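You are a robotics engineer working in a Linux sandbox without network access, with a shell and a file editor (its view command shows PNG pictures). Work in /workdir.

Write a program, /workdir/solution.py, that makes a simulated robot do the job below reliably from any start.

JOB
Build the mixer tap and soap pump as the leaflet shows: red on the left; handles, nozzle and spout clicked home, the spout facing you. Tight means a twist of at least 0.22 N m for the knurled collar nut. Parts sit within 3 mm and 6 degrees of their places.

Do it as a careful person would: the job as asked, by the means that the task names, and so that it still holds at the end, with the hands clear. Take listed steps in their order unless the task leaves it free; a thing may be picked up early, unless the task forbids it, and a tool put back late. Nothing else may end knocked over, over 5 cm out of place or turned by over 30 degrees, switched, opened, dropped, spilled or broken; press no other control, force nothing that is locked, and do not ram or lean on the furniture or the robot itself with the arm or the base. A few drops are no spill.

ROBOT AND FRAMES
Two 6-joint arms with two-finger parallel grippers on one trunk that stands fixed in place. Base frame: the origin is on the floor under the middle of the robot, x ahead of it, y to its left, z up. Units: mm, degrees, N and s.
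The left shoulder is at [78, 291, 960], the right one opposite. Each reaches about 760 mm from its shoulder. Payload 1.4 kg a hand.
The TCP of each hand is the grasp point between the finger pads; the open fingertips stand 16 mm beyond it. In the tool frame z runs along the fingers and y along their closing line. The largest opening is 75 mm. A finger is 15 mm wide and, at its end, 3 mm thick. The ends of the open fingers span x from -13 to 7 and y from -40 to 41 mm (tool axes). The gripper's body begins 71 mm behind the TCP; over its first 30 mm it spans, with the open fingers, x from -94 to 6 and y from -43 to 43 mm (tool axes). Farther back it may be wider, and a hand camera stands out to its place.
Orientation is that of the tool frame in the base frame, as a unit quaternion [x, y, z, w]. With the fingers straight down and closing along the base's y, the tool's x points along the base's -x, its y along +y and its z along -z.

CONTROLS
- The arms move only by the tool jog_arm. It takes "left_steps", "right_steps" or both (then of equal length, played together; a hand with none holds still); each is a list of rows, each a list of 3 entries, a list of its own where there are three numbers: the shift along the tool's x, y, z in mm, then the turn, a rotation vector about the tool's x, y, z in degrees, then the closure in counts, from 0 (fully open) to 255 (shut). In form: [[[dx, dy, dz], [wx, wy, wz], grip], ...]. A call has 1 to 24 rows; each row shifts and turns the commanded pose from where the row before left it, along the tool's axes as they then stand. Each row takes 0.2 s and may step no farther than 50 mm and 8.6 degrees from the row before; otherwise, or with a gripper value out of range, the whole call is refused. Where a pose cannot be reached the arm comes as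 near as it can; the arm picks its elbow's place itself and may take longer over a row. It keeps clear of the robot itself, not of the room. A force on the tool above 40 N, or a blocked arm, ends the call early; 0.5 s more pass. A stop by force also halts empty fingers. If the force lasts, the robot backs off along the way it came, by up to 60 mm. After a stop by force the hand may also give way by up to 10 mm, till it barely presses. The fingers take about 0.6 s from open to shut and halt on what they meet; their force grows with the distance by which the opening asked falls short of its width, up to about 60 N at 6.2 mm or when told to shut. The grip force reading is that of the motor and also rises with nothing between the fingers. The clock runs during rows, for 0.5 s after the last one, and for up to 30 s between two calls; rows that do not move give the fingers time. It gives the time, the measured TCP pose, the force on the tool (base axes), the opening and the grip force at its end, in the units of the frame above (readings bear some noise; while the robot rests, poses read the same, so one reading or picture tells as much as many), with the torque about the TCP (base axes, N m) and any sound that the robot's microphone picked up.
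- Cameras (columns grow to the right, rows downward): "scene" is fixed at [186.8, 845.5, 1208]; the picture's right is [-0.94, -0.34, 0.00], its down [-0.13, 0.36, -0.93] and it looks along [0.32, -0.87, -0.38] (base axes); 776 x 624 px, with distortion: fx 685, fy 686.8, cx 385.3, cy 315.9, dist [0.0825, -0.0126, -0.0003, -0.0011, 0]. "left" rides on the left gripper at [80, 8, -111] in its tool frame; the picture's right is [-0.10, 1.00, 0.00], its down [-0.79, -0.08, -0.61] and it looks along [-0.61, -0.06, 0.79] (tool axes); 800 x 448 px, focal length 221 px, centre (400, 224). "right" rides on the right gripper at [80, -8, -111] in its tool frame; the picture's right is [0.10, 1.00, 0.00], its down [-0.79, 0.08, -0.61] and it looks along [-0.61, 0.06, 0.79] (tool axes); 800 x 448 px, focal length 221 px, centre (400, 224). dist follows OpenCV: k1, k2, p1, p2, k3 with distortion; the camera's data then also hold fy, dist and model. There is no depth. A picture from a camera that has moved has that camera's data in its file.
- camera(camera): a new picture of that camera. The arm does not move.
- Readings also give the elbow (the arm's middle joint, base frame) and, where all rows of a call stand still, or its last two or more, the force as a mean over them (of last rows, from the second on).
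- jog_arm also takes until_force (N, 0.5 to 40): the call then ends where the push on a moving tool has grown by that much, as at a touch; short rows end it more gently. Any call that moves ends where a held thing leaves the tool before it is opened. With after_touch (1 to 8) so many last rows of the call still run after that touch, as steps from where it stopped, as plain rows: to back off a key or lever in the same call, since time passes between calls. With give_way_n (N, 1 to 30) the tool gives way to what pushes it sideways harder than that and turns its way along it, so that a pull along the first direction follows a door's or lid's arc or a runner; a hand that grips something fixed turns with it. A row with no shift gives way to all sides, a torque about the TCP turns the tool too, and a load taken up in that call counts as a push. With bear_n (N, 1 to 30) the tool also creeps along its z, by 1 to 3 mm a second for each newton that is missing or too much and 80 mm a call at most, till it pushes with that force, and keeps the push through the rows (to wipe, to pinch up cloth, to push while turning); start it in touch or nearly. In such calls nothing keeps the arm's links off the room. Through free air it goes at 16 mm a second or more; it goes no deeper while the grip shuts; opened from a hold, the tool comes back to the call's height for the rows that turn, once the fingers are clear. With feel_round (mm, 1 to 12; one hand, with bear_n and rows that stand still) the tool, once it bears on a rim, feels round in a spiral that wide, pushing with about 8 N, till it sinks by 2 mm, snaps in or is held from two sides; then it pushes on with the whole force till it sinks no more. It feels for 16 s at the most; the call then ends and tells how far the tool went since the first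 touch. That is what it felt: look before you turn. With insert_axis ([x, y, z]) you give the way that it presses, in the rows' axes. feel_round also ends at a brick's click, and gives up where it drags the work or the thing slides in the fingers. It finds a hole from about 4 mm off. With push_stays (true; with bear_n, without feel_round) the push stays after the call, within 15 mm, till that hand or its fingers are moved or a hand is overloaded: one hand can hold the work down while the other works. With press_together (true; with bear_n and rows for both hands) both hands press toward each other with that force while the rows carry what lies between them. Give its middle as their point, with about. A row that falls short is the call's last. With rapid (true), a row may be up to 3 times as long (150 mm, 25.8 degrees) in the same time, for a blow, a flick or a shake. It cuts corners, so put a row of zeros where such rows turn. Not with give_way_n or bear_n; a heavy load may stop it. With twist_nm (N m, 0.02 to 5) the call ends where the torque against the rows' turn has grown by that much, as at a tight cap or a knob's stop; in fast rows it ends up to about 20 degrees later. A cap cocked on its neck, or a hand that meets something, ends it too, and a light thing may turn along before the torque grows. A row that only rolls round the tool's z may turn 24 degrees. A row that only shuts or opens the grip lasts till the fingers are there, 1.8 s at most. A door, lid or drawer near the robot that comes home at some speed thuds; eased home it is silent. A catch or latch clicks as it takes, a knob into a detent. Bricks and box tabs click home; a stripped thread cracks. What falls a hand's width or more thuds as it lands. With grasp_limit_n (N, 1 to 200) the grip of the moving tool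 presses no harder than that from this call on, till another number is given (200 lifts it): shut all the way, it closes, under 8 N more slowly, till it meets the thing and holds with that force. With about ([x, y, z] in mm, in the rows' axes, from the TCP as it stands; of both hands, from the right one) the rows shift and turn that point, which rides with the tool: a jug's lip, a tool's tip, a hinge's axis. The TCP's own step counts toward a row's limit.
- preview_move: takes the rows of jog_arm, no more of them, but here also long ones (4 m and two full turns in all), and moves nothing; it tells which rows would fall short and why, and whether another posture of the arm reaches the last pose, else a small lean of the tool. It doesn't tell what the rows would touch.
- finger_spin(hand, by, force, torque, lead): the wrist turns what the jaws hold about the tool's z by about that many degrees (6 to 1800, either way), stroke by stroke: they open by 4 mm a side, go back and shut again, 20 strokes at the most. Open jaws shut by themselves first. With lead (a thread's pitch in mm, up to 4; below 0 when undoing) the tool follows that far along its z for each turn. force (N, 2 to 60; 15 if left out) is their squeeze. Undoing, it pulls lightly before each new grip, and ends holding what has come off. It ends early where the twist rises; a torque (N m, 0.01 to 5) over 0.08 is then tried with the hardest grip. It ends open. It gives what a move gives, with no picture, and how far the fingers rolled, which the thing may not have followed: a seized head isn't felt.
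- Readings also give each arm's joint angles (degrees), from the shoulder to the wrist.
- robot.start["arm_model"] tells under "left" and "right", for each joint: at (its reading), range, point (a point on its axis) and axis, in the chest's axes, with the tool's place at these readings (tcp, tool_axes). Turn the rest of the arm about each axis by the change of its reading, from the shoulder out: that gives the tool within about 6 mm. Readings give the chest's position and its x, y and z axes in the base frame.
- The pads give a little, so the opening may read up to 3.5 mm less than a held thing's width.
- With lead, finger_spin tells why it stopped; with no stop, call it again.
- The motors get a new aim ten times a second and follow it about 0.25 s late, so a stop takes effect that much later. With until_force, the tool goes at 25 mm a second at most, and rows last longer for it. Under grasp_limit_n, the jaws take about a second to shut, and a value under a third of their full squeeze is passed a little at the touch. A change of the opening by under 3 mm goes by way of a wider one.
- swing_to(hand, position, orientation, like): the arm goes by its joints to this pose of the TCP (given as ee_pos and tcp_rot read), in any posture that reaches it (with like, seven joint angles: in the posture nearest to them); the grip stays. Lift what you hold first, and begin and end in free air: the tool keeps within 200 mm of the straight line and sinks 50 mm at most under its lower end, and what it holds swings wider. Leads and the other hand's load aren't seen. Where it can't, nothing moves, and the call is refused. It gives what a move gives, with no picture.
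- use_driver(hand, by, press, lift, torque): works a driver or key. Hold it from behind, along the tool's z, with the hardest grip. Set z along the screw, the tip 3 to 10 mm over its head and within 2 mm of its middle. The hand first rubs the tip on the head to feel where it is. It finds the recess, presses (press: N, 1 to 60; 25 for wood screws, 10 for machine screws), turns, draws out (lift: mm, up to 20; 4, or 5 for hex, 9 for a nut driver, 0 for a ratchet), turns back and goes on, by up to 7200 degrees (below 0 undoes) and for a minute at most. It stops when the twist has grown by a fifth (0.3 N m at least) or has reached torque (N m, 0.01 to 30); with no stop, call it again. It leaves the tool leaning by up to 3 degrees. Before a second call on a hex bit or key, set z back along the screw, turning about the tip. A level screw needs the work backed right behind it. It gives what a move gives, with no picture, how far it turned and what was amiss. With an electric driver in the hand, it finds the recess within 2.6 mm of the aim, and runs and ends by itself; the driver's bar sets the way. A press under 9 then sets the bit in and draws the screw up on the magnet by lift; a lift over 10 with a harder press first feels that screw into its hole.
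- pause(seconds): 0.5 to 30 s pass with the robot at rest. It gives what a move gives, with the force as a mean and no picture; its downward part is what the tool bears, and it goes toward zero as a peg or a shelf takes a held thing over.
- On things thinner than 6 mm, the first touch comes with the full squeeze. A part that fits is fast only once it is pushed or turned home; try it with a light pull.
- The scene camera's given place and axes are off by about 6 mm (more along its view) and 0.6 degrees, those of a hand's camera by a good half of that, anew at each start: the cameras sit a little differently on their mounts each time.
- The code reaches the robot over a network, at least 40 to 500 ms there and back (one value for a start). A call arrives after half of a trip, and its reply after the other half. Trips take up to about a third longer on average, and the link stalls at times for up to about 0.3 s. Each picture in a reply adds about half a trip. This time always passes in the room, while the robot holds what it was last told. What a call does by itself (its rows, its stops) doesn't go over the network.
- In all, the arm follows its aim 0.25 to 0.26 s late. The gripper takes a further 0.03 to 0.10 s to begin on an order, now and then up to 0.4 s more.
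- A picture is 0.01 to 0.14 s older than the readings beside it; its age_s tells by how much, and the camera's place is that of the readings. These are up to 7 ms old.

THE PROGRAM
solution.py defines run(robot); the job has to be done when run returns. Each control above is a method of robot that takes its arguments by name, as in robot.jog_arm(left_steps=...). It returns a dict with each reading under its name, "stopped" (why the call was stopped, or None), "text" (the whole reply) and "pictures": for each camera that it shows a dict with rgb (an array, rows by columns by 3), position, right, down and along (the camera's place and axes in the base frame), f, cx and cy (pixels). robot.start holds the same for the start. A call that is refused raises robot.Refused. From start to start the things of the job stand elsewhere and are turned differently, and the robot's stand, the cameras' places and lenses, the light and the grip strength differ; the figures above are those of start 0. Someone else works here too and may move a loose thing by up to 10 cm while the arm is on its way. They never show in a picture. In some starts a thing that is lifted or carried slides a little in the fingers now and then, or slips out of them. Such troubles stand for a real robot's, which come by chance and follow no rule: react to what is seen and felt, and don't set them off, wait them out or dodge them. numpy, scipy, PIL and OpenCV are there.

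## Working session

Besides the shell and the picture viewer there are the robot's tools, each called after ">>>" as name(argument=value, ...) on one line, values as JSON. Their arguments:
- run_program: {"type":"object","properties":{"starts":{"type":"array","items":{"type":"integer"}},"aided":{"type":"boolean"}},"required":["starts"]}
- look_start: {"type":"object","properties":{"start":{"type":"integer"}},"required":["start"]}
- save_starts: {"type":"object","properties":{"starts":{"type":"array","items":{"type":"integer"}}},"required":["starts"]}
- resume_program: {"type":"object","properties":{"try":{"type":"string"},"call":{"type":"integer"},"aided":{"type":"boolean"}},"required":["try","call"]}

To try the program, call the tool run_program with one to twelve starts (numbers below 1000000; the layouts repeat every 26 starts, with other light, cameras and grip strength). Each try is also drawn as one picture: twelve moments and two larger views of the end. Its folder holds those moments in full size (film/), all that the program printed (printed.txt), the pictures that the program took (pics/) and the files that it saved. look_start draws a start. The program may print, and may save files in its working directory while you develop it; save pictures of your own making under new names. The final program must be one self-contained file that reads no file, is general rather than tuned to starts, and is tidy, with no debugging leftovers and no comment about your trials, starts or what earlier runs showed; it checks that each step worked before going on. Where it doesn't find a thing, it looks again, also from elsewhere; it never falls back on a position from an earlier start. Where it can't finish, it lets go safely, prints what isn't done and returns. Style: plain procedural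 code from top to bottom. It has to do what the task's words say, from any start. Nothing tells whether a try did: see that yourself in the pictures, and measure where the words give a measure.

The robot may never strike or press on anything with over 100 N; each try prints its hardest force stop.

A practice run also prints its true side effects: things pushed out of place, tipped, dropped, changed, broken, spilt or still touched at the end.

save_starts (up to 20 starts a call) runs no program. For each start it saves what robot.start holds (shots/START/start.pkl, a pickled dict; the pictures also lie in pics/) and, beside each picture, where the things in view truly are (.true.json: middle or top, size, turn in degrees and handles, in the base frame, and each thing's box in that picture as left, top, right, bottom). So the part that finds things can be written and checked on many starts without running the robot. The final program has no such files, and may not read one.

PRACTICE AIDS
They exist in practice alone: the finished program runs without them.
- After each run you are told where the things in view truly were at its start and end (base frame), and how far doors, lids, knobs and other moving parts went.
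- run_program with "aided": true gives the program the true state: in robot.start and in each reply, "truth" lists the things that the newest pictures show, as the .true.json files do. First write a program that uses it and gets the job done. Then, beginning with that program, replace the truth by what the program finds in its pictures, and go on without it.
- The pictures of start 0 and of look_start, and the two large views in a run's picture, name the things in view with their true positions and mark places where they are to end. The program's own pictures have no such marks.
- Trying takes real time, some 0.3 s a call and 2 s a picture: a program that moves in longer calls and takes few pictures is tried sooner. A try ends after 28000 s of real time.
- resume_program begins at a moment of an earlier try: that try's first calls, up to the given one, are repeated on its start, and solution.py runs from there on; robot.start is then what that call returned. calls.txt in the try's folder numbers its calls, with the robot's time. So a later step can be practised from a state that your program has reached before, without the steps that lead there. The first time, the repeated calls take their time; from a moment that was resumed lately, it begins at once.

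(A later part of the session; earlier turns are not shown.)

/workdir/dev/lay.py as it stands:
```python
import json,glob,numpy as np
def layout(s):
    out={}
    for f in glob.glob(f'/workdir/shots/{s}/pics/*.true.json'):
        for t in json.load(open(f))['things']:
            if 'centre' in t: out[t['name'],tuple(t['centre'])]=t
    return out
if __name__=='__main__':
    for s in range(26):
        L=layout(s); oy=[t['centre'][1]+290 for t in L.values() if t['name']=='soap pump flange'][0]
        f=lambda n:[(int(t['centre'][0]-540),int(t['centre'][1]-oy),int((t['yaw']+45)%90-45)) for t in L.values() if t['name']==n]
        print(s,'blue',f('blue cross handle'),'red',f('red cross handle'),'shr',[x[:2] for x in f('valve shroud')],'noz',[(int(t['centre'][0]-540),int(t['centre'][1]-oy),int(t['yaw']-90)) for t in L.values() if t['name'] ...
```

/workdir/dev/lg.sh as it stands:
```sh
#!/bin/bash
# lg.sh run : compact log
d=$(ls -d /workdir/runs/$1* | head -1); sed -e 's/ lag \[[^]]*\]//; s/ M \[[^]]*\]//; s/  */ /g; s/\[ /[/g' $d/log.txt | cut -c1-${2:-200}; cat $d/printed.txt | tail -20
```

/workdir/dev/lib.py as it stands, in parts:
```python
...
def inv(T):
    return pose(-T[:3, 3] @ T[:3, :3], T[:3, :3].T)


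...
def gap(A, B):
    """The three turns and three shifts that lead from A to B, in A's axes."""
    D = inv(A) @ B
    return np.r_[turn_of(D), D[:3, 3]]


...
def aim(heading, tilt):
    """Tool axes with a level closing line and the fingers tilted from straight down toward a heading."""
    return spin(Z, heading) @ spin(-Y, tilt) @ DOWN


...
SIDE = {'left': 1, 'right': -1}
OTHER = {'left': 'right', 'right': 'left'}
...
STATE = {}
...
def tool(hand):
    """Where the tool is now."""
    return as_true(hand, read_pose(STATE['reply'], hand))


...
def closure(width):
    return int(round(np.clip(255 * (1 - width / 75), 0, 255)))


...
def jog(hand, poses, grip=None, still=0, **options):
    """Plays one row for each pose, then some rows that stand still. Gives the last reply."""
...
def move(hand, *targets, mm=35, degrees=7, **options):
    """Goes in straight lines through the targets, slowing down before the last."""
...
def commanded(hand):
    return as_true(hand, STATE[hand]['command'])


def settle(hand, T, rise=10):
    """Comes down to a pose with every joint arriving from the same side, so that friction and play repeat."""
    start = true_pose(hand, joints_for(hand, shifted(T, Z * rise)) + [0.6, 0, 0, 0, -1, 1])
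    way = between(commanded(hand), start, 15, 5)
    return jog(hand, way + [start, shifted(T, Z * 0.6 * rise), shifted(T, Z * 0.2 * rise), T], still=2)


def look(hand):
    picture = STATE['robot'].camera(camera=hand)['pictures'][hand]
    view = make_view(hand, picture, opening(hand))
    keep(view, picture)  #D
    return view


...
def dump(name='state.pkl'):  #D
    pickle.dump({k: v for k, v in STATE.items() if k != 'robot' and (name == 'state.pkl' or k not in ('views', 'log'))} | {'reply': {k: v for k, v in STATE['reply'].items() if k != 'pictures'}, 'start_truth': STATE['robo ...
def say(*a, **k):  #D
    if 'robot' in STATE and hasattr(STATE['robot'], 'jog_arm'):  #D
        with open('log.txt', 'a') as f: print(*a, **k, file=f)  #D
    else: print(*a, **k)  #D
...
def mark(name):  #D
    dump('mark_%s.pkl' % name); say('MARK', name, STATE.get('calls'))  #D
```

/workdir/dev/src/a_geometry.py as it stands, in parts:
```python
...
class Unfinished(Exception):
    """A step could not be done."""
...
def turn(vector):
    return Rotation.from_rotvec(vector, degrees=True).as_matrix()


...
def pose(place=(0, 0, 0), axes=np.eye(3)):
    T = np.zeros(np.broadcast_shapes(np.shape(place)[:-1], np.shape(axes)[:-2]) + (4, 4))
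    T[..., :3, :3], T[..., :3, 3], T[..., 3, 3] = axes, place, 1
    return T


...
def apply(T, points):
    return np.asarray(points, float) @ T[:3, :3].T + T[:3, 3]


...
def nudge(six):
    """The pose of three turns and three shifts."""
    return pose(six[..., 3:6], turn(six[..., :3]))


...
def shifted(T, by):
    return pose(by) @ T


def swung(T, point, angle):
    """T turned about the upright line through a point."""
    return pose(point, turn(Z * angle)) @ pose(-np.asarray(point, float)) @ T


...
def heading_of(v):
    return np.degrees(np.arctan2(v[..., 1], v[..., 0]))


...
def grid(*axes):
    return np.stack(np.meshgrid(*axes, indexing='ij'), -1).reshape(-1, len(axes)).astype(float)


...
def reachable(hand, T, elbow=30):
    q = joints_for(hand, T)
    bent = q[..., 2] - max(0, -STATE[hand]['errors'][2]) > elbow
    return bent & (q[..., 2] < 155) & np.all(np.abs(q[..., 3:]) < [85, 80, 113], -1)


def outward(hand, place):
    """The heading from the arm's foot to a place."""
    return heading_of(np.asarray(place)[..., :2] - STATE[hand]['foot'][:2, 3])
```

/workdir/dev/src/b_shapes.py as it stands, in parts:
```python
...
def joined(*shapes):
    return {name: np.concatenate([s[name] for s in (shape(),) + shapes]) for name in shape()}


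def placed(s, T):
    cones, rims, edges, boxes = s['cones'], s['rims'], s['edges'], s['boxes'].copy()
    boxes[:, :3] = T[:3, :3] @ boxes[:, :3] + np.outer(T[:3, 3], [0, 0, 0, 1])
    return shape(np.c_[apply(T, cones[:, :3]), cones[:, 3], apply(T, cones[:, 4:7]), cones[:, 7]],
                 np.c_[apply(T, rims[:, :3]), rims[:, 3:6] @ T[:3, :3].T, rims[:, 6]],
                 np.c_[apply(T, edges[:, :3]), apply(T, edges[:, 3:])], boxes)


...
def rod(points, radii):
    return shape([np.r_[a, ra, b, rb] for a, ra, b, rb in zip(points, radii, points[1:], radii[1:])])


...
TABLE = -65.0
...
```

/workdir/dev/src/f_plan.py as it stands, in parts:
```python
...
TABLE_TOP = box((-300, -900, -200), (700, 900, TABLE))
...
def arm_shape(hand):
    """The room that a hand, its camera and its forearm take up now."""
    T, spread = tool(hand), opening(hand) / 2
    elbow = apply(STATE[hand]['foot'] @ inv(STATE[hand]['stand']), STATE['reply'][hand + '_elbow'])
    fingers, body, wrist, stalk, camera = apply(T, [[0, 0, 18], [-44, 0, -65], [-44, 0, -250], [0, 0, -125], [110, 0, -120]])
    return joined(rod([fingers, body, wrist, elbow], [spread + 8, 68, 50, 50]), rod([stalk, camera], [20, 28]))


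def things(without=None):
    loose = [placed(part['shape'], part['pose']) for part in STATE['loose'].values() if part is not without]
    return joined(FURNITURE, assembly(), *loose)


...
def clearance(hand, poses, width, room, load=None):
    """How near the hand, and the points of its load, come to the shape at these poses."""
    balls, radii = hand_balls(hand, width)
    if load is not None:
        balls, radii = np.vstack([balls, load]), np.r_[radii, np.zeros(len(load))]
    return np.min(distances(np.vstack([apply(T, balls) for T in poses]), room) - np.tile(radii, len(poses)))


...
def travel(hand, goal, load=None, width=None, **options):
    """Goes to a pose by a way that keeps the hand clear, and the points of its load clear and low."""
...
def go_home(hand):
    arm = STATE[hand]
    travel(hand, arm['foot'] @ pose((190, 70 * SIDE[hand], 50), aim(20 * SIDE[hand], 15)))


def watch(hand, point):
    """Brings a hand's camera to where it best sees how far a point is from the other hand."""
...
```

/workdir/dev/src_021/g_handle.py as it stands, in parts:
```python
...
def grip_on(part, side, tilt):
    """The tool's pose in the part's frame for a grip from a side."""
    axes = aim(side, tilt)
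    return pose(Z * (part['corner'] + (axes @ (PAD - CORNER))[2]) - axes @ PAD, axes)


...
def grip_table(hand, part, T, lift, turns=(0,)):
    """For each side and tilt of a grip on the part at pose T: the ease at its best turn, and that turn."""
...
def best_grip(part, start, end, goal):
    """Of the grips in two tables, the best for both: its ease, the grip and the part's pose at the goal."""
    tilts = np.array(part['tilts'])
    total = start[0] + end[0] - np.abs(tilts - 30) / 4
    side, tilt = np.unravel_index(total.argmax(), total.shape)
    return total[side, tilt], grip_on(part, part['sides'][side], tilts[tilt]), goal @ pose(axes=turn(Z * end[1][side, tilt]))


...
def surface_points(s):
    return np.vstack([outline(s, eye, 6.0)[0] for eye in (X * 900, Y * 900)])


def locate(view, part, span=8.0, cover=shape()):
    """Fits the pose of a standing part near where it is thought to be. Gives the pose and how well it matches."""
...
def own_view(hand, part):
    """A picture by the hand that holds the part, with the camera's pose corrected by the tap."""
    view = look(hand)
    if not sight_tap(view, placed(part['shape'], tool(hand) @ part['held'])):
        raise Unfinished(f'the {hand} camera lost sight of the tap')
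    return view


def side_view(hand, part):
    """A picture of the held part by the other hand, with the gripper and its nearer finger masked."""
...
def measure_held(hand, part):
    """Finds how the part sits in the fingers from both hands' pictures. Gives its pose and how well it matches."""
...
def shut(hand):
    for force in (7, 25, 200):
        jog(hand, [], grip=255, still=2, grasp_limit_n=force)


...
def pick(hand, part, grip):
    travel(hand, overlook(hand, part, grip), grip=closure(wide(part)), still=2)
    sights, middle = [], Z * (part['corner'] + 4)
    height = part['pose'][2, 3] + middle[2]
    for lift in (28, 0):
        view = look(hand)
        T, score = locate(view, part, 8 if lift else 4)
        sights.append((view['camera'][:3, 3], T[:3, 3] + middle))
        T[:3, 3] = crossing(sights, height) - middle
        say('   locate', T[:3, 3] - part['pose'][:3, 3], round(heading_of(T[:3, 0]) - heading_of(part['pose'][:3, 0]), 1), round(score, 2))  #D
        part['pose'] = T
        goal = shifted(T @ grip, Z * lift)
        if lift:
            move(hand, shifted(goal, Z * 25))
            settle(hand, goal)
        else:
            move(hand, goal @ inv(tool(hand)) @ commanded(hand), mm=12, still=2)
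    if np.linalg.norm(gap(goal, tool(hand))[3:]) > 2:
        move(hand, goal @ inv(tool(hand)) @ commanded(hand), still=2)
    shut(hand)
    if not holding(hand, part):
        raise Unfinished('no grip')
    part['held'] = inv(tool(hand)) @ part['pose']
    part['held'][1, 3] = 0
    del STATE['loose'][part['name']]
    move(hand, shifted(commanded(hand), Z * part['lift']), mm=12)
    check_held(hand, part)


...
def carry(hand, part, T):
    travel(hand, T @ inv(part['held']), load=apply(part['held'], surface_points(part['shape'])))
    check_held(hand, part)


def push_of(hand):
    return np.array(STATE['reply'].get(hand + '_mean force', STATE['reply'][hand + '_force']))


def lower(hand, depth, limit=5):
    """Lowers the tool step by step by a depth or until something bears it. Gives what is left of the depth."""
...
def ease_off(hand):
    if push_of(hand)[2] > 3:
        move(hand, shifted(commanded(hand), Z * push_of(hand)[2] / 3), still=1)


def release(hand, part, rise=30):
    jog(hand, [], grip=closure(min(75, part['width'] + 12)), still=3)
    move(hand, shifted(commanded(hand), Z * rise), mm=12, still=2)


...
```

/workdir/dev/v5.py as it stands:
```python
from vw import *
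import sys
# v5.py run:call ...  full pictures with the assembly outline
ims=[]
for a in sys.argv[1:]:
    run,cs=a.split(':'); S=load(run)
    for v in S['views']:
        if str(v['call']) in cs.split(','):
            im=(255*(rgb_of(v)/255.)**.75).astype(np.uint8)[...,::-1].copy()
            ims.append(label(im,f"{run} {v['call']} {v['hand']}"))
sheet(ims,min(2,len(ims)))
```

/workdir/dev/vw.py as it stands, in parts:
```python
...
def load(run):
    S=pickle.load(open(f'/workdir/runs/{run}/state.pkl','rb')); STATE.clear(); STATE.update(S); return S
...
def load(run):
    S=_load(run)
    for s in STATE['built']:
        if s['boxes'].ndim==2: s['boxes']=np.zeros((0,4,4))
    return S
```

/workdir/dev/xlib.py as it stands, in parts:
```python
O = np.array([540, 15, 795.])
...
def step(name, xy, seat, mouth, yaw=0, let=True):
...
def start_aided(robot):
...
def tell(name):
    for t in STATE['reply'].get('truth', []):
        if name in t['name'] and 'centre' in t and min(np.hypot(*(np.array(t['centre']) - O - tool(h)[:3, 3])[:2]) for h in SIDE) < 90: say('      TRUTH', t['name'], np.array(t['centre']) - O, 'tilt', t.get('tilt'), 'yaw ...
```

```bash
cd /workdir/dev; python3 - <<'E'
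p='src/f_plan.py'; s=open(p).read()
s=s.replace('''    return joined(rod([fingers, body, wrist, elbow], [spread + 8, 68, 50, 50]), rod([stalk, camera], [20, 28]))
''','''    load = STATE[hand].get('load')
    carried = [placed(load['shape'], shifted(T @ load['held'], Z * by)) for by in (0, -55)] if load else []
    return joined(rod([fingers, body, wrist, elbow], [spread + 8, 68, 50, 50]), rod([stalk, camera], [20, 28]), *carried)
''')
open(p,'w').write(s)
p='src/g_handle.py'; s=open(p).read()
s=s.replace("    del STATE['loose'][part['name']]\n","    del STATE['loose'][part['name']]\n    STATE[hand]['load'] = part\n")
s=s.replace("def release(hand, part, rise=30):\n","def release(hand, part, rise=30):\n    STATE[hand]['load'] = None\n")
s=s.replace("load=apply(part['held'], surface_points(part['shape'])))","load=apply(part['held'], surface_points(part['shape'])[::3]))")
s=s.replace("""        raise Unfinished(f'the {hand} camera lost sight of the tap')
    return view


def side""","""        say('NO SIGHT')
    return view


def side""")
open(p,'w').write(s)
E
cat > x9.py <<'E'


def press(hand, part, limit=14):
    for _ in range(9):
        move(hand, shifted(commanded(hand), -Z * 2.5), mm=1.5, still=2); tell(part['kind'])
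        if push_of(hand)[2] > limit: break
    ease_off(hand); tell(part['kind'])


def spout():
    hand, part = 'right', STATE['loose']['spout']; STATE['tag'] = 'spout'; say('STEP spout')
    go_home('left'); part['lift'] = 4
    pick(hand, part, grip_on(part, 0, 45)); tell('spout')
    T = commanded(hand); axis = part['pose'][:3, 3]; by = 70 - heading_of(part['pose'][:3, 0])
    jog(hand, [swung(T, axis, a) for a in np.linspace(0, by, 20)[1:]] + [shifted(swung(T, axis, by), -Z * 3)], still=2); tell('spout')
    part['pose'] = swung(part['pose'], axis, by); STATE[hand]['load'] = None; STATE['loose']['spout'] = part
    jog(hand, [], grip=closure(45), still=3); move(hand, shifted(commanded(hand), np.cross(tool(hand)[:3, 1], Z) * -50), mm=12, still=2); look(hand); tell('spout')
    mark('turned')
    part['lift'] = 62; grip = grip_on(part, -100, 62); goal = part['pose'] @ grip
    back = np.cross(goal[:3, 1], Z) * -1
    travel(hand, shifted(goal, back * 55), grip=closure(45), width=45, still=2)
    for far in (25, 0):
        view = look(hand); T, score = locate(view, part, 8); say('   locate', gap(part['pose'], T), score); part['pose'] = T
        move(hand, shifted(T @ grip, back * far) @ inv(tool(hand)) @ commanded(hand), mm=12, still=2)
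    look(hand); shut(hand); part['held'] = inv(tool(hand)) @ part['pose']; part['held'][1, 3] = 0
    del STATE['loose']['spout']; STATE[hand]['load'] = part
    move(hand, shifted(commanded(hand), Z * 62), mm=12); tell('spout')
    goal = pose((0, 0, 79.3), turn(Z * 180))
    carry(hand, part, shifted(goal, Z * 17)); watch('left', goal[:3, 3] + Z * 10)
    settle(hand, shifted(goal, Z * 7) @ inv(part['held'])); mark('spout_over')
    for attempt in range(6):
        now = measure_held(hand, part)[0]; miss = gap(goal, now); say('   miss', miss); tell('spout')
        if attempt and np.hypot(*miss[3:5]) < 0.7 and np.hypot(*miss[:2]) < 1: break
        settle(hand, now @ nudge((1 if attempt < 2 else 0.7) * gap(now, goal)) @ inv(now) @ commanded(hand))
    left = lower(hand, now[2, 3] - 31); say('   BASE', 31 + left); press(hand, part); STATE[hand]['load'] = None
    jog(hand, [], grip=closure(45), still=3); move(hand, shifted(commanded(hand), np.cross(tool(hand)[:3, 1], Z) * -50), mm=12, still=2); look(hand); look('left'); tell('spout')


def drops(robot, mode):
    rng = np.random.default_rng(mode)
    spots = [(-150 - 45 * (i % 2), y) for i, y in enumerate(np.linspace(-190, 110, 13))]
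    names = ['flange', 'pump', 'bush', 'ring', 'nozzle', 'nut', 'red handle', 'shroud', 'nut2', 'red cartridge', 'shroud2', 'blue handle', 'blue cartridge']
    for name, (x, y) in zip(names, spots):
        try:
            part = STATE['loose'][name]; STATE['tag'] = name; say('STEP', name)
            hand = 'right' if part['pose'][1, 3] < -100 else 'left'
            table = grip_table(hand, part, part['pose'], part['lift'] + 15)
            value, grip, _ = best_grip(part, table, table, np.eye(4))
            if value == -np.inf: continue
            pick(hand, part, grip)
            want = [0, 110, 170][mode]; options = []
            for h, t, r in grid(np.arange(-60, 61, 30), np.arange(-40, 91, 10), np.arange(-180, 180, 30)):
                R = aim(outward(hand, (x, y)) + h, t) @ turn(Z * r); P = R @ part['held'][:3, :3]
                T = pose((x, y, TABLE + (150 if mode == 0 else 125)), R)
                if reachable(hand, T, 35) and clearance(hand, [T], 75, joined(TABLE_TOP, things())) > 15: options.append((abs(np.degrees(np.arccos(P[2, 2])) - want) + abs(h) / 30 + abs(r) / 60, T))
            miss, T = min(options, key=lambda o: o[0])
            travel(hand, T, load=apply(part['held'], surface_points(part['shape'])[::3])); say('   miss', miss)
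            STATE[hand]['load'] = None
            jog(hand, [shifted(T, Y * SIDE[hand] * 15 * i + Z * 2 * i) for i in range(1, 5)], grip=0, still=8)
            travel(hand, pose((x + 20, y, 110), aim(outward(hand, (x, y)), 10)), still=2); look(hand)
            for t in STATE['reply'].get('truth', []):
                if part['kind'] in t['name'] and 'centre' in t: say('      TRUTH', x, y, t['name'], np.array(t['centre']) - O, 'tilt', t.get('tilt'), 'yaw', t.get('yaw'), np.array(t['foot_top_z']) - O[2])
            if name == 'nozzle': go_home(hand)
        except Unfinished as error:
            say('FAILED', error); STATE[hand]['load'] = None
    go_home('left'); STATE['tag'] = 'after'
    for hand in SIDE:
        for x, y, z, heading, tilt in [(-130, 100, 150, 0, 15), (-130, -100, 150, 0, 15), (-150, 0, 110, -30, 10), (-150, -150, 90, 20, 15), (-130, 50, 60, 0, 10), (-130, -80, 50, 0, 10)]:
            T = pose((x, y, z), aim(outward(hand, (x, y)) * 0.7 + heading, tilt))
            if reachable(hand, T): travel(hand, T, still=2); look(hand)
        go_home(hand)


def run(robot):
    red = [t['centre'][:2] for t in robot.start['truth'] if t['name'] == 'red tap cartridge'][0]
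    which = WHICH[tuple(red)]
    try:
        start_aided(robot)
        if which == 'soap':
            step('flange', (0, -170), -22.6, 0); step('pump', (0, -170), -30.6, 21.4)
            hand, part = step('nozzle', (0, -170), 30, 48.4, yaw=180, let=False); press(hand, part); release(hand, part); look(hand); look(OTHER[hand]); tell('nozzle')
        elif which == 'spout':
            for name in ('flange', 'pump'): STATE['loose'][name]['floor'] = 0
            step('flange', (0, -170), -22.6, 0); step('pump', (0, -170), -30.6, 21.4); step('bush', (0, 0), 36.2, 62.2); step('ring', (0, 0), 62.2, 71.2); spout()
        else: drops(robot, which)
    except Unfinished as error:
        print(error); say('FAILED', error)
        for h in SIDE: look(h)
    finally:
        dump()

WHICH = {(323.0, 335.0): 0, (343.0, 328.0): 1, (422.0, 376.0): 2, (396.0, 209.0): 'soap', (359.0, 356.0): 'spout'}
E
python3 - <<'E'
from lay import *
for s in range(14): print(s,[t['centre'][:2] for t in layout(s).values() if t['name']=='red tap cartridge'])
E
python3 build.py xlib.py x9.py
```

```text
0 [[468.0, 380.0]]
1 [[349.0, 291.0]]
2 [[323.0, 335.0]]
3 [[344.0, 313.0]]
4 [[343.0, 328.0]]
5 [[359.0, 297.0]]
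6 [[422.0, 376.0]]
7 [[396.0, 209.0]]
8 [[427.0, 213.0]]
9 [[369.0, 316.0]]
10 [[359.0, 356.0]]
11 [[417.0, 112.0]]
12 [[372.0, 226.0]]
13 [[436.0, 374.0]]
```

>>> run_program(starts=[2,4,6,7,10], aided=true)

```text
start 2: the program ran to its end; ended at 513 s after 238 calls; force stops 0; side effects: tap shroud0 on the floor; picture: runs/022_start2/film.png
truly, at the start (base frame, mm): red tap cartridge middle [323.0, 335.0, 755.0], turned -100.0 degrees; valve shroud middle [476.0, 306.0, 742.0], turned -81.0 degrees; blue tap cartridge middle [326.0, 124.0, 755.0], turned -108.0 degrees; valve shroud middle [397.0, 96.0, 742.0], turned -117.0 degrees; spout bush middle [336.0, -360.0, 747.0], turned -112.0 degrees; spout trim ring middle [410.0, -395.0, 736.0], turned -81.0 degrees; soap pump flange middle [370.0, -275.0, 760.0], turned -90.0 degrees; soap pump middle [440.0, -275.0, 778.0], turned -90.0 degrees; knurled collar nut middle [405.0, 327.0, 737.0], turned -94.0 degrees; red cross handle middle [599.0, 306.0, 744.0], turned -78.0 degrees; knurled collar nut middle [412.0, 230.0, 737.0], turned -108.0 degrees; blue cross handle middle [641.0, 104.0, 744.0], turned -33.0 degrees; swivel spout middle [559.0, -313.0, 842.0], turned 50.0 degrees; soap nozzle middle [513.0, -394.0, 742.0], turned 80.0 degrees
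truly, at the end (base frame, mm): red tap cartridge middle [348.0, 32.0, 742.0], turned -39.0 degrees; blue tap cartridge middle [393.0, 124.0, 755.0], turned -107.0 degrees; valve shroud middle [408.0, 78.0, 742.0], turned -123.0 degrees; spout bush middle [397.0, -125.0, 747.0], turned -70.0 degrees; spout trim ring middle [353.0, -120.0, 736.0], turned -34.0 degrees; soap pump flange middle [359.0, -207.0, 752.0], turned -35.0 degrees; soap pump middle [321.0, -140.0, 741.0], turned -100.0 degrees; knurled collar nut middle [345.0, -57.0, 737.0], turned -151.0 degrees; red cross handle middle [389.0, -30.0, 744.0], turned -163.0 degrees; knurled collar nut middle [425.0, 19.0, 737.0], turned -88.0 degrees; blue cross handle middle [641.0, 104.0, 744.0], turned -33.0 degrees; swivel spout middle [559.0, -313.0, 842.0], turned 50.0 degrees; soap nozzle middle [599.0, -371.0, 742.0], turned 86.0 degrees; concrete sample middle [380.0, -575.0, 738.0], turned -87.0 degrees; oak sample middle [490.0, -575.0, 738.0], turned -94.0 degrees

start 4: the program ran to its end; ended at 630 s after 269 calls; force stops 0; side effects: tap shroud1 on the floor; picture: runs/022_start4/film.png
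truly, at the start (base frame, mm): red tap cartridge middle [343.0, 328.0, 755.0], turned -54.0 degrees; valve shroud middle [501.0, 299.0, 742.0], turned -81.0 degrees; blue tap cartridge middle [399.0, 247.0, 755.0], turned -82.0 degrees; valve shroud middle [463.0, 197.0, 742.0], turned -73.0 degrees; spout bush middle [361.0, -362.0, 747.0], turned -87.0 degrees; spout trim ring middle [434.0, -391.0, 736.0], turned -87.0 degrees; soap pump flange middle [370.0, -275.0, 760.0], turned -90.0 degrees; soap pump middle [440.0, -275.0, 778.0], turned -90.0 degrees; knurled collar nut middle [399.0, 322.0, 737.0], turned -91.0 degrees; red cross handle middle [687.0, 318.0, 744.0], turned -75.0 degrees; knurled collar nut middle [417.0, 115.0, 737.0], turned -91.0 degrees; swivel spout middle [559.0, -313.0, 842.0], turned 50.0 degrees; soap nozzle middle [551.0, -418.0, 742.0], turned 84.0 degrees
truly, at the end (base frame, mm): red tap cartridge middle [450.0, 38.0, 742.0], turned 17.0 degrees; valve shroud middle [349.0, -45.0, 755.0], turned 142.0 degrees; blue tap cartridge middle [422.0, 111.0, 742.0], turned 148.0 degrees; valve shroud middle [437.0, 368.0, 25.0], turned -108.0 degrees; spout bush middle [523.0, -209.0, 748.0], turned 15.0 degrees; soap pump flange middle [336.0, -147.0, 749.0], turned 58.0 degrees; soap pump middle [504.0, -133.0, 740.0], turned 96.0 degrees; knurled collar nut middle [415.0, -224.0, 750.0], turned -79.0 degrees; red cross handle middle [408.0, -136.0, 744.0], turned 21.0 degrees; knurled collar nut middle [377.0, 6.0, 737.0], turned 83.0 degrees; blue cross handle middle [315.0, 124.0, 744.0], turned 8.0 degrees; swivel spout middle [559.0, -313.0, 842.0], turned 50.0 degrees; soap nozzle middle [417.0, -37.0, 739.0], turned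 -60.0 degrees; concrete sample middle [380.0, -575.0, 738.0], turned -87.0 degrees; oak sample middle [490.0, -575.0, 738.0], turned -94.0 degrees

start 6: the program ran to its end; ended at 574 s after 270 calls; force stops 0; side effects: tap trim on the floor; tap nut1 was dropped, not set down; tap flange was dropped, not set down; tap trim was dropped, not set down; picture: runs/022_start6/film.png
truly, at the start (base frame, mm): red tap cartridge middle [422.0, 376.0, 755.0], turned -120.0 degrees; valve shroud middle [500.0, 307.0, 742.0], turned -113.0 degrees; blue tap cartridge middle [432.0, 197.0, 755.0], turned -96.0 degrees; valve shroud middle [520.0, 208.0, 742.0], turned -85.0 degrees; spout bush middle [353.0, -418.0, 747.0], turned -57.0 degrees; spout trim ring middle [427.0, -383.0, 736.0], turned -87.0 degrees; soap pump flange middle [370.0, -275.0, 760.0], turned -90.0 degrees; soap pump middle [440.0, -275.0, 778.0], turned -90.0 degrees; knurled collar nut middle [405.0, 283.0, 737.0], turned -67.0 degrees; red cross handle middle [658.0, 335.0, 744.0], turned -72.0 degrees; knurled collar nut middle [410.0, 87.0, 737.0], turned -95.0 degrees; swivel spout middle [559.0, -313.0, 842.0], turned 50.0 degrees; soap nozzle middle [602.0, -430.0, 742.0], turned 68.0 degrees
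truly, at the end (base frame, mm): red tap cartridge middle [464.0, 166.0, 742.0], turned -56.0 degrees; valve shroud middle [361.0, -60.0, 742.0], turned 157.0 degrees; blue tap cartridge middle [391.0, -12.0, 742.0], turned 38.0 degrees; valve shroud middle [364.0, 62.0, 742.0], turned 106.0 degrees; spout bush middle [466.0, -149.0, 748.0], turned -23.0 degrees; soap pump flange middle [299.0, -213.0, 752.0], turned -140.0 degrees; soap pump middle [376.0, -230.0, 740.0], turned -95.0 degrees; red cross handle middle [405.0, 144.0, 744.0], turned 132.0 degrees; knurled collar nut middle [462.0, 54.0, 737.0], turned 88.0 degrees; blue cross handle middle [310.0, 22.0, 747.0], turned -40.0 degrees; swivel spout middle [559.0, -313.0, 842.0], turned 50.0 degrees; soap nozzle middle [298.0, -10.0, 742.0], turned 106.0 degrees; concrete sample middle [380.0, -575.0, 738.0], turned -87.0 degrees; oak sample middle [490.0, -575.0, 738.0], turned -94.0 degrees; brown mailer left inner wall middle [465.0, -701.0, 731.0], turned to 0.0 degrees (shut 90.0, open 0.0)
truly, parts that move: brown mailer left inner wall turns from 90 (shut) to 0 (open) degrees: 0 at the start, 0 to 0 on the way, 0 at the end

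start 7: the program ran to its end; ended at 191 s after 100 calls; force stops 0; side effects: tap pump is still touched; picture: runs/022_start7/film.png
truly, at the start (base frame, mm): red tap cartridge middle [396.0, 209.0, 755.0], turned -108.0 degrees; valve shroud middle [571.0, 337.0, 742.0], turned -64.0 degrees; blue tap cartridge middle [340.0, 134.0, 755.0], turned -61.0 degrees; valve shroud middle [490.0, 176.0, 742.0], turned -91.0 degrees; spout bush middle [410.0, -358.0, 747.0], turned -63.0 degrees; spout trim ring middle [428.0, -425.0, 736.0], turned -74.0 degrees; soap pump flange middle [370.0, -275.0, 760.0], turned -90.0 degrees; soap pump middle [440.0, -275.0, 778.0], turned -90.0 degrees; knurled collar nut middle [426.0, 281.0, 737.0], turned -103.0 degrees; red cross handle middle [676.0, 327.0, 744.0], turned -37.0 degrees; knurled collar nut middle [410.0, 143.0, 737.0], turned -82.0 degrees; blue cross handle middle [588.0, 212.0, 744.0], turned -39.0 degrees; swivel spout middle [559.0, -313.0, 842.0], turned 50.0 degrees; soap nozzle middle [588.0, -408.0, 742.0], turned 65.0 degrees
truly, at the end (base frame, mm): red tap cartridge middle [396.0, 209.0, 755.0], turned -108.0 degrees; valve shroud middle [571.0, 337.0, 742.0], turned -64.0 degrees; blue tap cartridge middle [340.0, 134.0, 755.0], turned -61.0 degrees; valve shroud middle [490.0, 176.0, 742.0], turned -91.0 degrees; spout bush middle [410.0, -358.0, 747.0], turned -63.0 degrees; soap pump flange middle [541.0, -156.0, 795.0], turned -80.0 degrees; soap pump middle [540.0, -154.0, 879.0], turned -80.0 degrees; knurled collar nut middle [426.0, 281.0, 737.0], turned -103.0 degrees; red cross handle middle [676.0, 327.0, 744.0], turned -37.0 degrees; knurled collar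 nut middle [410.0, 143.0, 737.0], turned -82.0 degrees; blue cross handle middle [588.0, 212.0, 744.0], turned -39.0 degrees; swivel spout middle [559.0, -313.0, 842.0], turned 50.0 degrees; soap nozzle middle [588.0, -408.0, 742.0], turned 65.0 degrees; leaflet middle [771.0, -10.0, 943.0], turned -90.0 degrees; leaflet middle [964.0, -130.0, 923.0], turned 90.0 degrees
the left camera cannot get a side view

start 10: the program ran to its end; ended at 172 s after 94 calls; force stops 0; side effects: tap pump is still touched; picture: runs/022_start10/film.png
truly, at the start (base frame, mm): red tap cartridge middle [359.0, 356.0, 755.0], turned -82.0 degrees; valve shroud middle [358.0, 167.0, 742.0], turned -62.0 degrees; blue tap cartridge middle [406.0, 93.0, 755.0], turned -98.0 degrees; valve shroud middle [504.0, 210.0, 742.0], turned -117.0 degrees; spout bush middle [462.0, -376.0, 747.0], turned -95.0 degrees; spout trim ring middle [407.0, -399.0, 736.0], turned -89.0 degrees; soap pump flange middle [370.0, -275.0, 760.0], turned -90.0 degrees; soap pump middle [440.0, -275.0, 778.0], turned -90.0 degrees; knurled collar nut middle [427.0, 342.0, 737.0], turned -78.0 degrees; red cross handle middle [575.0, 314.0, 744.0], turned -75.0 degrees; knurled collar nut middle [340.0, 90.0, 737.0], turned -113.0 degrees; blue cross handle middle [613.0, 206.0, 744.0], turned -19.0 degrees; swivel spout middle [559.0, -313.0, 842.0], turned 50.0 degrees; soap nozzle middle [591.0, -420.0, 742.0], turned 50.0 degrees; concrete sample middle [380.0, -575.0, 738.0], turned -87.0 degrees; oak sample middle [490.0, -575.0, 738.0], turned -94.0 degrees
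truly, at the end (base frame, mm): red tap cartridge middle [359.0, 356.0, 755.0], turned -82.0 degrees; valve shroud middle [358.0, 167.0, 742.0], turned -62.0 degrees; blue tap cartridge middle [406.0, 93.0, 755.0], turned -98.0 degrees; valve shroud middle [504.0, 210.0, 742.0], turned -117.0 degrees; soap pump flange middle [540.0, -155.0, 795.0], turned -68.0 degrees; soap pump middle [539.0, -155.0, 878.0], turned -70.0 degrees; knurled collar nut middle [427.0, 342.0, 737.0], turned -78.0 degrees; red cross handle middle [575.0, 314.0, 744.0], turned -75.0 degrees; knurled collar nut middle [340.0, 90.0, 737.0], turned -113.0 degrees; blue cross handle middle [613.0, 206.0, 744.0], turned -19.0 degrees; swivel spout middle [559.0, -313.0, 842.0], turned 50.0 degrees; soap nozzle middle [591.0, -420.0, 742.0], turned 50.0 degrees; leaflet middle [771.0, -10.0, 943.0], turned -90.0 degrees; leaflet middle [964.0, -130.0, 923.0], turned 90.0 degrees
the left camera cannot get a side view
```

```bash
cd /workdir/dev; for s in 2 4 6; do echo == $s; ./lg.sh 022_start$s 170 | grep -E "STEP|TRUTH|FAILED|miss|left the|reach|meet"; done
```

```text
== 2
STEP flange
 miss 0.13673527943740632
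 TRUTH -150 -190.0 soap pump flange [-181. -222. -43.] tilt 115 yaw -35.0 [-77. -10.]
STEP pump
 miss 0.4054631571404356
 TRUTH -195 -165.0 soap pump flange [-181. -222. -43.] tilt 115 yaw -35.0 [-77. -10.]
 TRUTH -195 -165.0 soap pump [-219. -155. -54.] tilt 81 yaw -100.0 [-78. -31.]
STEP bush
 miss 0.036583848594720504
 TRUTH -150 -140.0 spout bush [-143. -140. -48.] tilt 0 yaw -70.0 [-65. -30.]
STEP ring
 miss 0.054144707434260614
 TRUTH -195 -115.0 spout trim ring [-187. -135. -59.] tilt 0 yaw -34.0 [-65. -52.]
STEP nozzle
FAILED no grip
STEP nut
 miss 0.10217494359623615
 TRUTH -195 -65.0 knurled collar nut [-192. -69. -58.] tilt 0 yaw -150.0 [-65. -51.]
 TRUTH -195 -65.0 knurled collar nut [-128. 215. -58.] tilt 0 yaw -108.0 [-65. -51.]
STEP red handle
 miss 0.08361332796737346
 TRUTH -150 -40.0 red cross handle [-148. -40. -51.] tilt 0 yaw -114.0 [-65. -37.]
 TRUTH -150 -40.0 blue cross handle [101. 89. -51.] tilt 0 yaw -33.0 [-65. -38.]
STEP shroud
 miss 0.18961499753992478
 TRUTH -195 -15.0 valve shroud [1284. -753. -770.] tilt 90 yaw 149.0 [-795. -746.]
 TRUTH -195 -15.0 valve shroud [-143. 81. -53.] tilt 0 yaw -117.0 [-65. -40.]
STEP nut2
 miss 0.23690146495437586
 TRUTH -150 10.0 knurled collar nut [-194. -71. -58.] tilt 0 yaw -150.0 [-65. -51.]
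 TRUTH -150 10.0 knurled collar nut [-116. 4. -58.] tilt 0 yaw -89.0 [-65. -51.]
STEP red cartridge
 miss 4.515929111776202
 TRUTH -195 35.0 red tap cartridge [-192. 17. -53.] tilt 90 yaw -39.0 [-68. -38.]
 TRUTH -195 35.0 blue tap cartridge [-214. 109. -40.] tilt 0 yaw -108.0 [-65. -14.]
STEP shroud2
 miss 0.5832027739637462
 TRUTH -150 60.0 valve shroud [1284. -753. -770.] tilt 90 yaw 149.0 [-795. -746.]
 TRUTH -150 60.0 valve shroud [-132. 63. -53.] tilt 0 yaw -123.0 [-65. -40.]
STEP blue handle
STEP blue cartridge
 miss 0.1957280937153853
 TRUTH -150 110.0 red tap cartridge [-192. 17. -53.] tilt 90 yaw -39.0 [-68. -38.]
 TRUTH -150 110.0 blue tap cartridge [-147. 109. -40.] tilt 0 yaw -107.0 [-65. -14.]
== 4
STEP flange
 miss 5.2379213364905866
 TRUTH -150 -190.0 soap pump flange [-203. -163. -46.] tilt 68 yaw 57.0 [-75. -18.]
STEP pump
 miss 5.150161248513768
 TRUTH -195 -165.0 soap pump flange [-202. -161. -47.] tilt 69 yaw 57.0 [-78. -16.]
 TRUTH -195 -165.0 soap pump [-53. -154. -54.] tilt 83 yaw -145.0 [-76. -32.]
STEP bush
 miss 14.956035116686706
 TRUTH -150 -140.0 spout bush [-70. -194. -47.] tilt 180 yaw 28.0 [-65. -30.]
STEP ring
 113 r 258.8 [-205.6 -141.7 69.9] h-219 t73.8 F [-0.5, -0.1, -0.4] w 40.7 53.6 right hand out of reach, approached as far as the arm can: row 6 (row 6: the arm would meet
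 miss 5.223390343938647
 114 r 260.3 [-205.1 -140.9 70.6] h-218 t74.3 F [-0.8, -0.7, 1.2] w 75.0 0.1 right hand out of reach, approached as far as the arm can: row 1 (row 1: the arm would meet t
 TRUTH -195 -115.0 spout trim ring [-377. -73. -743.] tilt 180 yaw 122.0 [-749. -736.]
STEP nozzle
 miss 14.988418845385922
 TRUTH -150 -90.0 soap nozzle [-127. -56. -56.] tilt 90 yaw -61.0 [-74. -38.]
STEP nut
 143 l 337.2 [-191.2 -31.8 69.5] h-160 t74.5 F [-0.5, -1.1, -2.1] w 41.3 53.6 left hand out of reach, approached as far as the arm can: row 24 (row 24: the arm would meet
 miss 8.449891238859053
 144 l 338.8 [-190.9 -31.3 70.3] h-160 t74.8 F [0.7, -0.7, -0.5] w 75.2 0.1 left hand out of reach, approached as far as the arm can: row 1 (row 1: the arm would meet the
 TRUTH -195 -65.0 knurled collar nut [-125. -239. -45.] tilt 90 yaw -79.0 [-74. -15.]
 TRUTH -195 -65.0 knurled collar nut [-123. 100. -58.] tilt 0 yaw -91.0 [-65. -51.]
STEP red handle
 miss 4.7559688944320015
STEP shroud
 172 l 408.0 [-186.1 3. 68.5] h-159 t76.4 F [0.3, 0.5, -0.1] w 47.3 53.4 left hand out of reach, approached as far as the arm can: row 4 (row 4: the arm would meet the ro
 miss 12.50848462729276
 173 l 409.5 [-185.9 2.5 68.6] h-159 t76.6 F [1.3, 0.1, 0.7] w 75.1 0.0 left hand out of reach, approached as far as the arm can: row 1 (row 1: the arm would meet the rob
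STEP nut2
 miss 8.470130458753161
STEP red cartridge
 202 l 478.7 [-195.4 50.2 70.8] h-152 t75.1 F [-0.4, -1.0, 0.6] w 12.8 56.1 left hand out of reach, approached as far as the arm can: row 6 (row 6: the arm would meet the
 miss 8.492537319148624
 203 l 480.3 [-195. 49.9 72.2] h-152 t75.8 F [-0.7, -1.1, 0.6] w 74.9 0.1 left hand out of reach, approached as far as the arm can: row 1 (row 1: the arm would meet the r
STEP shroud2
 miss 8.65047861722823
STEP blue handle
 230 l 543.5 [-187.7 102.9 69.3] h-158 t75.2 F [0.3, 0.7, -0.1] w 64.7 53.3 left hand out of reach, approached as far as the arm can: row 18 (row 18: the arm would meet t
 miss 5.085263112662574
 231 l 545.0 [-187.4 102.9 70.6] h-157 t75.4 F [-0.7, 0.4, 0.1] w 74.8 0.1 left hand out of reach, approached as far as the arm can: row 1 (row 1: the arm would meet the 
STEP blue cartridge
 miss 8.54422018991852
 TRUTH -150 110.0 red tap cartridge [-90. 23. -53.] tilt 90 yaw 17.0 [-66. -40.]
 TRUTH -150 110.0 blue tap cartridge [-118. 96. -53.] tilt 90 yaw 148.0 [-67. -39.]
== 6
STEP flange
 miss 64.9024346706159
 67 r 129.8 [-156.8 -218.1 63.6] h-217 t79.9 F [-2.3, 1.0, -0.9] w 74.3 0.1 right hand out of reach, approached as far as the arm can: row 2 (row 2: joint 6 at its end (1
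 TRUTH -150 -190.0 soap pump flange [-180. -170. -46.] tilt 68 yaw 48.0 [-77. -16.]
STEP pump
 82 r 163.5 [-190.1 -173.9 74.2] h-212 t74.3 F [-0.2, -0.4, -0.1] w 23.5 49.8 right hand out of reach, approached as far as the arm can: row 5 (row 5: the arm would meet 
 miss 64.89531387547179
 83 r 164.9 [-190. -172.7 74.3] h-212 t74.5 F [-0.1, -0.6, 0.2] w 74.4 0.1 right hand out of reach, approached as far as the arm can: row 1 (row 1: the arm would meet the
 TRUTH -195 -165.0 soap pump flange [-203. -185. -46.] tilt 68 yaw 76.0 [-77. -16.]
 TRUTH -195 -165.0 soap pump [-164. -245. -55.] tilt 82 yaw -95.0 [-77. -32.]
STEP bush
 miss 68.25926988004882
 TRUTH -150 -140.0 spout bush [-74. -164. -47.] tilt 180 yaw -23.0 [-65. -30.]
STEP ring
 112 r 233.8 [-205.9 -154.2 70.2] h-211 t70.5 F [-0.4, 0.7, -0.5] w 40.5 49.2 right hand out of reach, approached as far as the arm can: row 7 (row 7: the arm would meet 
 miss 64.9002892204046
 113 r 235.2 [-205.9 -153.7 70.2] h-211 t70.4 F [0.8, 1.4, -1.0] w 75.0 0.1 right hand out of reach, approached as far as the arm can: row 1 (row 1: the arm would meet th
 TRUTH -195 -115.0 spout trim ring [-777. 262. -774.] tilt 90 yaw 2.0 [-802. -746.]
STEP nozzle
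 miss 68.27061194987935
 TRUTH -150 -90.0 soap nozzle [-238. -3. -53.] tilt 180 yaw 113.0 [-65. -41.]
STEP nut
 142 l 304.5 [-191. -39.3 70.9] h-157 t73.9 F [0.4, 0.5, -0.2] w 41.5 49.3 left hand out of reach, approached as far as the arm can: row 1 (row 1: the arm would meet the 
 miss 68.55990983499355
 143 l 305.9 [-190.9 -39.7 72.2] h-157 t74.4 F [-0.1, 0.6, 0.1] w 75.1 0.1 left hand out of reach, approached as far as the arm can: row 1 (row 1: the arm would meet the 
 TRUTH -195 -65.0 knurled collar nut [-369. 109. -742.] tilt 180 yaw -83.0 [-749. -735.]
 TRUTH -195 -65.0 knurled collar nut [-130. 72. -58.] tilt 0 yaw -95.0 [-65. -51.]
STEP red handle
 miss 68.2680462400168
 TRUTH -150 -40.0 red cross handle [-122. 160. -51.] tilt 0 yaw 106.0 [-65. -37.]
 TRUTH -150 -40.0 blue cross handle [76. 212. -51.] tilt 0 yaw -55.0 [-65. -38.]
STEP shroud
 171 l 368.7 [-184.7 7.2 70.2] h-153 t74.9 F [0.0, -0.2, 0.1] w 47.0 49.5 left hand out of reach, approached as far as the arm can: row 1 (row 1: the arm would meet the r
 miss 68.41431705159094
 172 l 369.6 [-185. 7.2 70.3] h-153 t74.8 F [0.6, -0.3, -0.2] w 75.1 0.0 left hand out of reach, approached as far as the arm can: row 1 (row 1: the arm would meet the ro
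STEP nut2
 miss 68.61044876053256
STEP red cartridge
 201 l 434.5 [-189.1 66.7 71.6] h-152 t72.2 F [0.1, 0.2, 0.6] w 12.9 50.7 left hand out of reach, approached as far as the arm can: row 8 (row 8: the arm would meet the r
 miss 64.94006392127964
 202 l 435.9 [-188.4 65.4 73.8] h-152 t73.3 F [-0.8, 0.7, 1.2] w 75.2 0.0 left hand out of reach, approached as far as the arm can: row 1 (row 1: the arm would meet the r
 TRUTH -195 35.0 red tap cartridge [-66. 136. -53.] tilt 90 yaw 123.0 [-70. -37.]
 TRUTH -195 35.0 blue tap cartridge [-107. 183. -40.] tilt 0 yaw -98.0 [-65. -14.]
STEP shroud2
 miss 65.05994693724153
 217 l 468.9 [-153.9 85.5 63.7] h-154 t80.1 F [-0.4, -0.7, -1.4] w 74.9 0.1 left hand out of reach, approached as far as the arm can: row 2 (row 2: joint 6 at its end (1 
 TRUTH -150 60.0 valve shroud [-179. -75. -53.] tilt 180 yaw 157.0 [-65. -40.]
 TRUTH -150 60.0 valve shroud [-157. 57. -53.] tilt 180 yaw 95.0 [-65. -40.]
STEP blue handle
 230 l 495.3 [-184.5 92.2 67.4] h-152 t74.6 F [-0.7, 1.2, 0.4] w 65.2 49.5 left hand out of reach, approached as far as the arm can: row 18 (row 18: the arm would meet th
 miss 65.16945109676797
 231 l 496.2 [-183.6 89.9 68.2] h-152 t74.5 F [0.3, 0.2, 0.0] w 74.8 0.1 left hand out of reach, approached as far as the arm can: row 1 (row 1: the arm would meet the ro
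 TRUTH -195 85.0 red cross handle [-122. 160. -51.] tilt 0 yaw 106.0 [-65. -38.]
 TRUTH -195 85.0 blue cross handle [-230. 7. -48.] tilt 21 yaw -40.0 [-76. -20.]
STEP blue cartridge
 miss 65.01297581095557
 247 l 530.5 [-151.9 138.6 66.3] h-148 t81.0 F [-0.6, -1.5, -0.8] w 74.8 0.0 left hand out of reach, approached as far as the arm can: row 2 (row 2: joint 6 at its end (1
 TRUTH -150 110.0 red tap cartridge [-76. 151. -53.] tilt 90 yaw -56.0 [-70. -37.]
 TRUTH -150 110.0 blue tap cartridge [-149. -27. -53.] tilt 90 yaw 38.0 [-69. -38.]
```

```bash
cd /workdir/dev; ./lg.sh 022_start7 200 | awk '/STEP flange/,0'; python3 - <<'E'
from vw import *
for s in (2,4,6):
    S=load(f'022_start{s}')
    print([(v['call'],v['hand'][0]) for v in S['views'] if v['tag']=='after'])
E
```

```text
STEP flange
PLAN flange right True [0. -170. -19.6] 10.000000000000014 20.000000000000014 29.999999999999993
 travel [-286.91 355.54 221.07] (2, array([44., 44.]), np.float64(44.0), np.float64(221.0))
 55 l 109.3 [-285.8 355.5 220.7] h22 t14.9 F [0.23, 0.3, 0.19] w 74.9 0.0 
 travel [-127.23 -282.46 44.66] (15, array([44., 16.]), np.float64(16.0), np.float64(210.0))
 56 r 112.7 [-127.4 -282.9 46. ] h10 t10.0 F [-1.41, -0.4, 0.01] w 46.8 0.0 
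 locate [-4.85 -0.83 0. ] 360.0 0.51
 58 r 114.9 [-181.7 -292.6 47.2] h10 t29.5 F [1.3, 1.0, -0.2] w 46.8 0.1 
 59 r 117.4 [-180.9 -292.4 23.1] h10 t29.7 F [-0.33, -0.05, 0.51] w 46.8 0.0 
 locate [-0.23 -1.52 2.88] -0.0 0.63
 61 r 120.0 [-182.5 -293.4 -3.1] h10 t30.2 F [-0.19, 0.36, 1.2] w 46.8 0.1 
 62 r 122.7 [-182.3 -292.9 -3.4] h10 t30.2 F [0.0, 0.01, 0.08] w 27.0 10.8 {'grasp_limit_n': 7} 
 63 r 123.9 [-182.3 -293. -3.4] h10 t30.3 F [-0.14, -0.18, 0.1] w 26.9 23.9 {'grasp_limit_n': 25} 
 64 r 125.1 [-182.3 -293.1 -3.4] h10 t30.3 F [0.19, -0.02, -0.19] w 26.6 50.2 {'grasp_limit_n': 200} 
 65 r 126.8 [-183.2 -293.6 31. ] h10 t29.9 F [-0.5, -0.2, -0.5] w 26.6 49.4 
 travel [-6.66 -172.88 71.74] (12, array([16., 22.]), np.float64(16.0), np.float64(88.0))
 66 r 130.4 [-8.4 -171.8 71.4] h20 t30.1 F [-2.2, -1.0, -0.6] w 26.7 49.6 
 watch 0.9 [-119.01 -0.03 124.33]
 travel [10.62 -22.04 113.42] (26, array([44., 31.]), np.float64(31.0), np.float64(221.0))
 67 l 135.1 [12.3 -21.3 110.7] h-7 t49.8 F [-1.54, 1.03, -0.12] w 0.0 36.9 
 68 r 137.3 [-8.3 -172.4 62. ] h20 t29.7 F [-0.36, -0.13, -0.49] w 26.7 49.7 
 tap right [-0.01 0.12 -0.01 1.42 0.26 0.48] 0.51
 tap left [-0.02 0.08 0.1 0.44 -1.33 0.18] 0.67
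 held [-0.05 0.15 0. 3.47 -0.63 -2.18] [0.53 0.51] at [1.04 -168.11 8.64] [0.64 0.5 ]
 miss [0.38 -0.72 0.41 -1.35 -1.68 4.64]
 71 r 141.1 [-9.3 -174.5 56.7] h20 t30.6 F [0.1, 0.19, -0.21] w 26.7 49.9 
 tap right [0. 0.1 0.01 1.2 -0. 0.68] 0.5
 miss [-0.1 0.05 -0.16 -1.01 0.07 -0.39]
 73 r 144.0 [-11. -175. 56.5] h20 t30.7 F [-0.86, -0.16, -0.67] w 26.7 49.4 
 tap right [-0.1 0.05 -0.04 1.21 -0.14 0.52] 0.5
 miss [-0.1 0.31 -0.12 0.76 0.38 -0.65]
 75 r 146.7 [-11.1 -174.2 58.3] h20 t30.6 F [-0.32, -0.19, 0.03] w 26.7 49.8 
 tap right [-0.06 0.1 -0.01 1.2 0.05 0.61] 0.5
 miss [0.1 0.24 0.04 0.55 -0.4 1.23]
 77 r 149.6 [-10.7 -174.8 57.8] h20 t30.2 F [-0.14, 0.06, -0.5] w 26.7 49.5 
 tap right [0.02 0.06 -0.03 1.55 0.28 0.45] 0.51
 miss [0.18 -0.23 -0.05 0.49 0.2 0.57]
 TRUTH soap pump flange [-1. -170. 27.] tilt 0 yaw -80.0 [4. 49.]
MARK flange 78
 79 r 152.0 [-10.4 -174.9 53. ] h20 t30.2 F [-0.61, -0.01, -0.14] w 26.7 48.9 
 80 r 154.0 [-9.8 -174.7 49.3] h20 t30.2 F [-0.8, -0.05, -0.74] w 26.7 49.2 
 81 r 156.0 [-9.6 -174.4 43.6] h20 t30.2 F [-0.24, -0.28, -0.27] w 26.7 49.1 
 82 r 158.2 [-9.5 -174.2 36.9] h20 t30.2 F [-0.23, -0.23, -0.06] w 26.7 49.6 
 83 r 160.5 [-9.6 -174.9 31.3] h20 t30.3 F [0.27, 0.45, 0.16] w 26.7 49.3 
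 BASE -21.9
 TRUTH soap pump flange [1. -171. 0.] tilt 0 yaw -80.0 [-22. 22.]
 84 r 162.2 [-8.6 -174.1 31.5] h20 t30.7 F [-0.52, -0.03, 0.29] w 40.4 0.1 
 85 r 164.2 [-8.6 -174.4 58.7] h20 t30.5 F [-0.16, 0.11, -1.03] w 40.4 0.1 
 TRUTH soap pump flange [1. -171. 0.] tilt 0 yaw -80.0 [-22. 22.]
MARK flange_done 86
STEP pump
PLAN pump right True [0. -170. -27.6] 10.000000000000014 20.000000000000014 29.999999999999993
 travel [-286.91 355.54 221.07] (26, array([36., 44.]), np.float64(36.0), np.float64(221.0))
 87 l 169.3 [-286.9 356.8 219.1] h23 t15.1 F [0.0, -0.6, -1.2] w 0.0 36.5 
 travel [-76.92 -285.93 66.16] (8, array([24., 22.]), np.float64(22.0), np.float64(85.0))
 88 r 171.8 [-76.9 -284.9 67.2] h10 t29.7 F [-0.52, -0.35, 0.03] w 43.4 0.0 
 locate [-0.69 -1.05 0. ] 0.0 0.64
 90 r 173.4 [-106.7 -291.9 67.9] h10 t29.8 F [1.2, 0.0, 0.0] w 43.4 0.0 
 91 r 175.9 [-107.6 -291.1 45.2] h10 t29.7 F [-0.72, -0.19, 0.3] w 43.4 0.1 
 locate [0.14 -0.2 -0.33] 360.0 0.58
 93 r 178.5 [-106.8 -293.1 16. ] h10 t30.3 F [0.1, 0.15, 0.51] w 43.4 0.2 
 94 r 181.8 [-106.7 -292.9 15.7] h10 t30.3 F [0.17, 0.05, 0.01] w 24.3 6.2 {'grasp_limit_n': 7} 
 95 r 183.0 [-106.7 -292.9 15.7] h10 t30.3 F [0.0, 0.12, 0.31] w 23.5 23.1 {'grasp_limit_n': 25} 
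 96 r 184.2 [-106.7 -292.9 15.7] h10 t30.3 F [0.1, 0.05, -0.19] w 23.3 49.4 {'grasp_limit_n': 200} 
 97 r 186.4 [-106.9 -292.4 84.3] h10 t30.2 F [-0.6, 0.5, -0.3] w 23.3 49.4 
 travel [-5.96 -172.08 115.45] (10, array([19., 24.]), np.float64(19.0), np.float64(115.0))
 98 r 189.6 [-6.2 -170. 116.2] h20 t30.5 F [-2.8, -0.5, -0.1] w 23.3 49.6 
FAILED the left camera cannot get a side view
the left camera cannot get a side view
[(220, 'l'), (222, 'l'), (224, 'l'), (226, 'l'), (229, 'r'), (231, 'r'), (233, 'r'), (235, 'r'), (237, 'r')]
[(251, 'l'), (253, 'l'), (255, 'l'), (257, 'l'), (260, 'r'), (262, 'r'), (264, 'r'), (266, 'r'), (268, 'r')]
[(252, 'l'), (254, 'l'), (256, 'l'), (258, 'l'), (261, 'r'), (263, 'r'), (265, 'r'), (267, 'r'), (269, 'r')]
```

```bash
cd /workdir/dev; python3 v5.py 022_start4:251,255,264,266 022_start6:252,256,265,267
```

```text
(no output)
```

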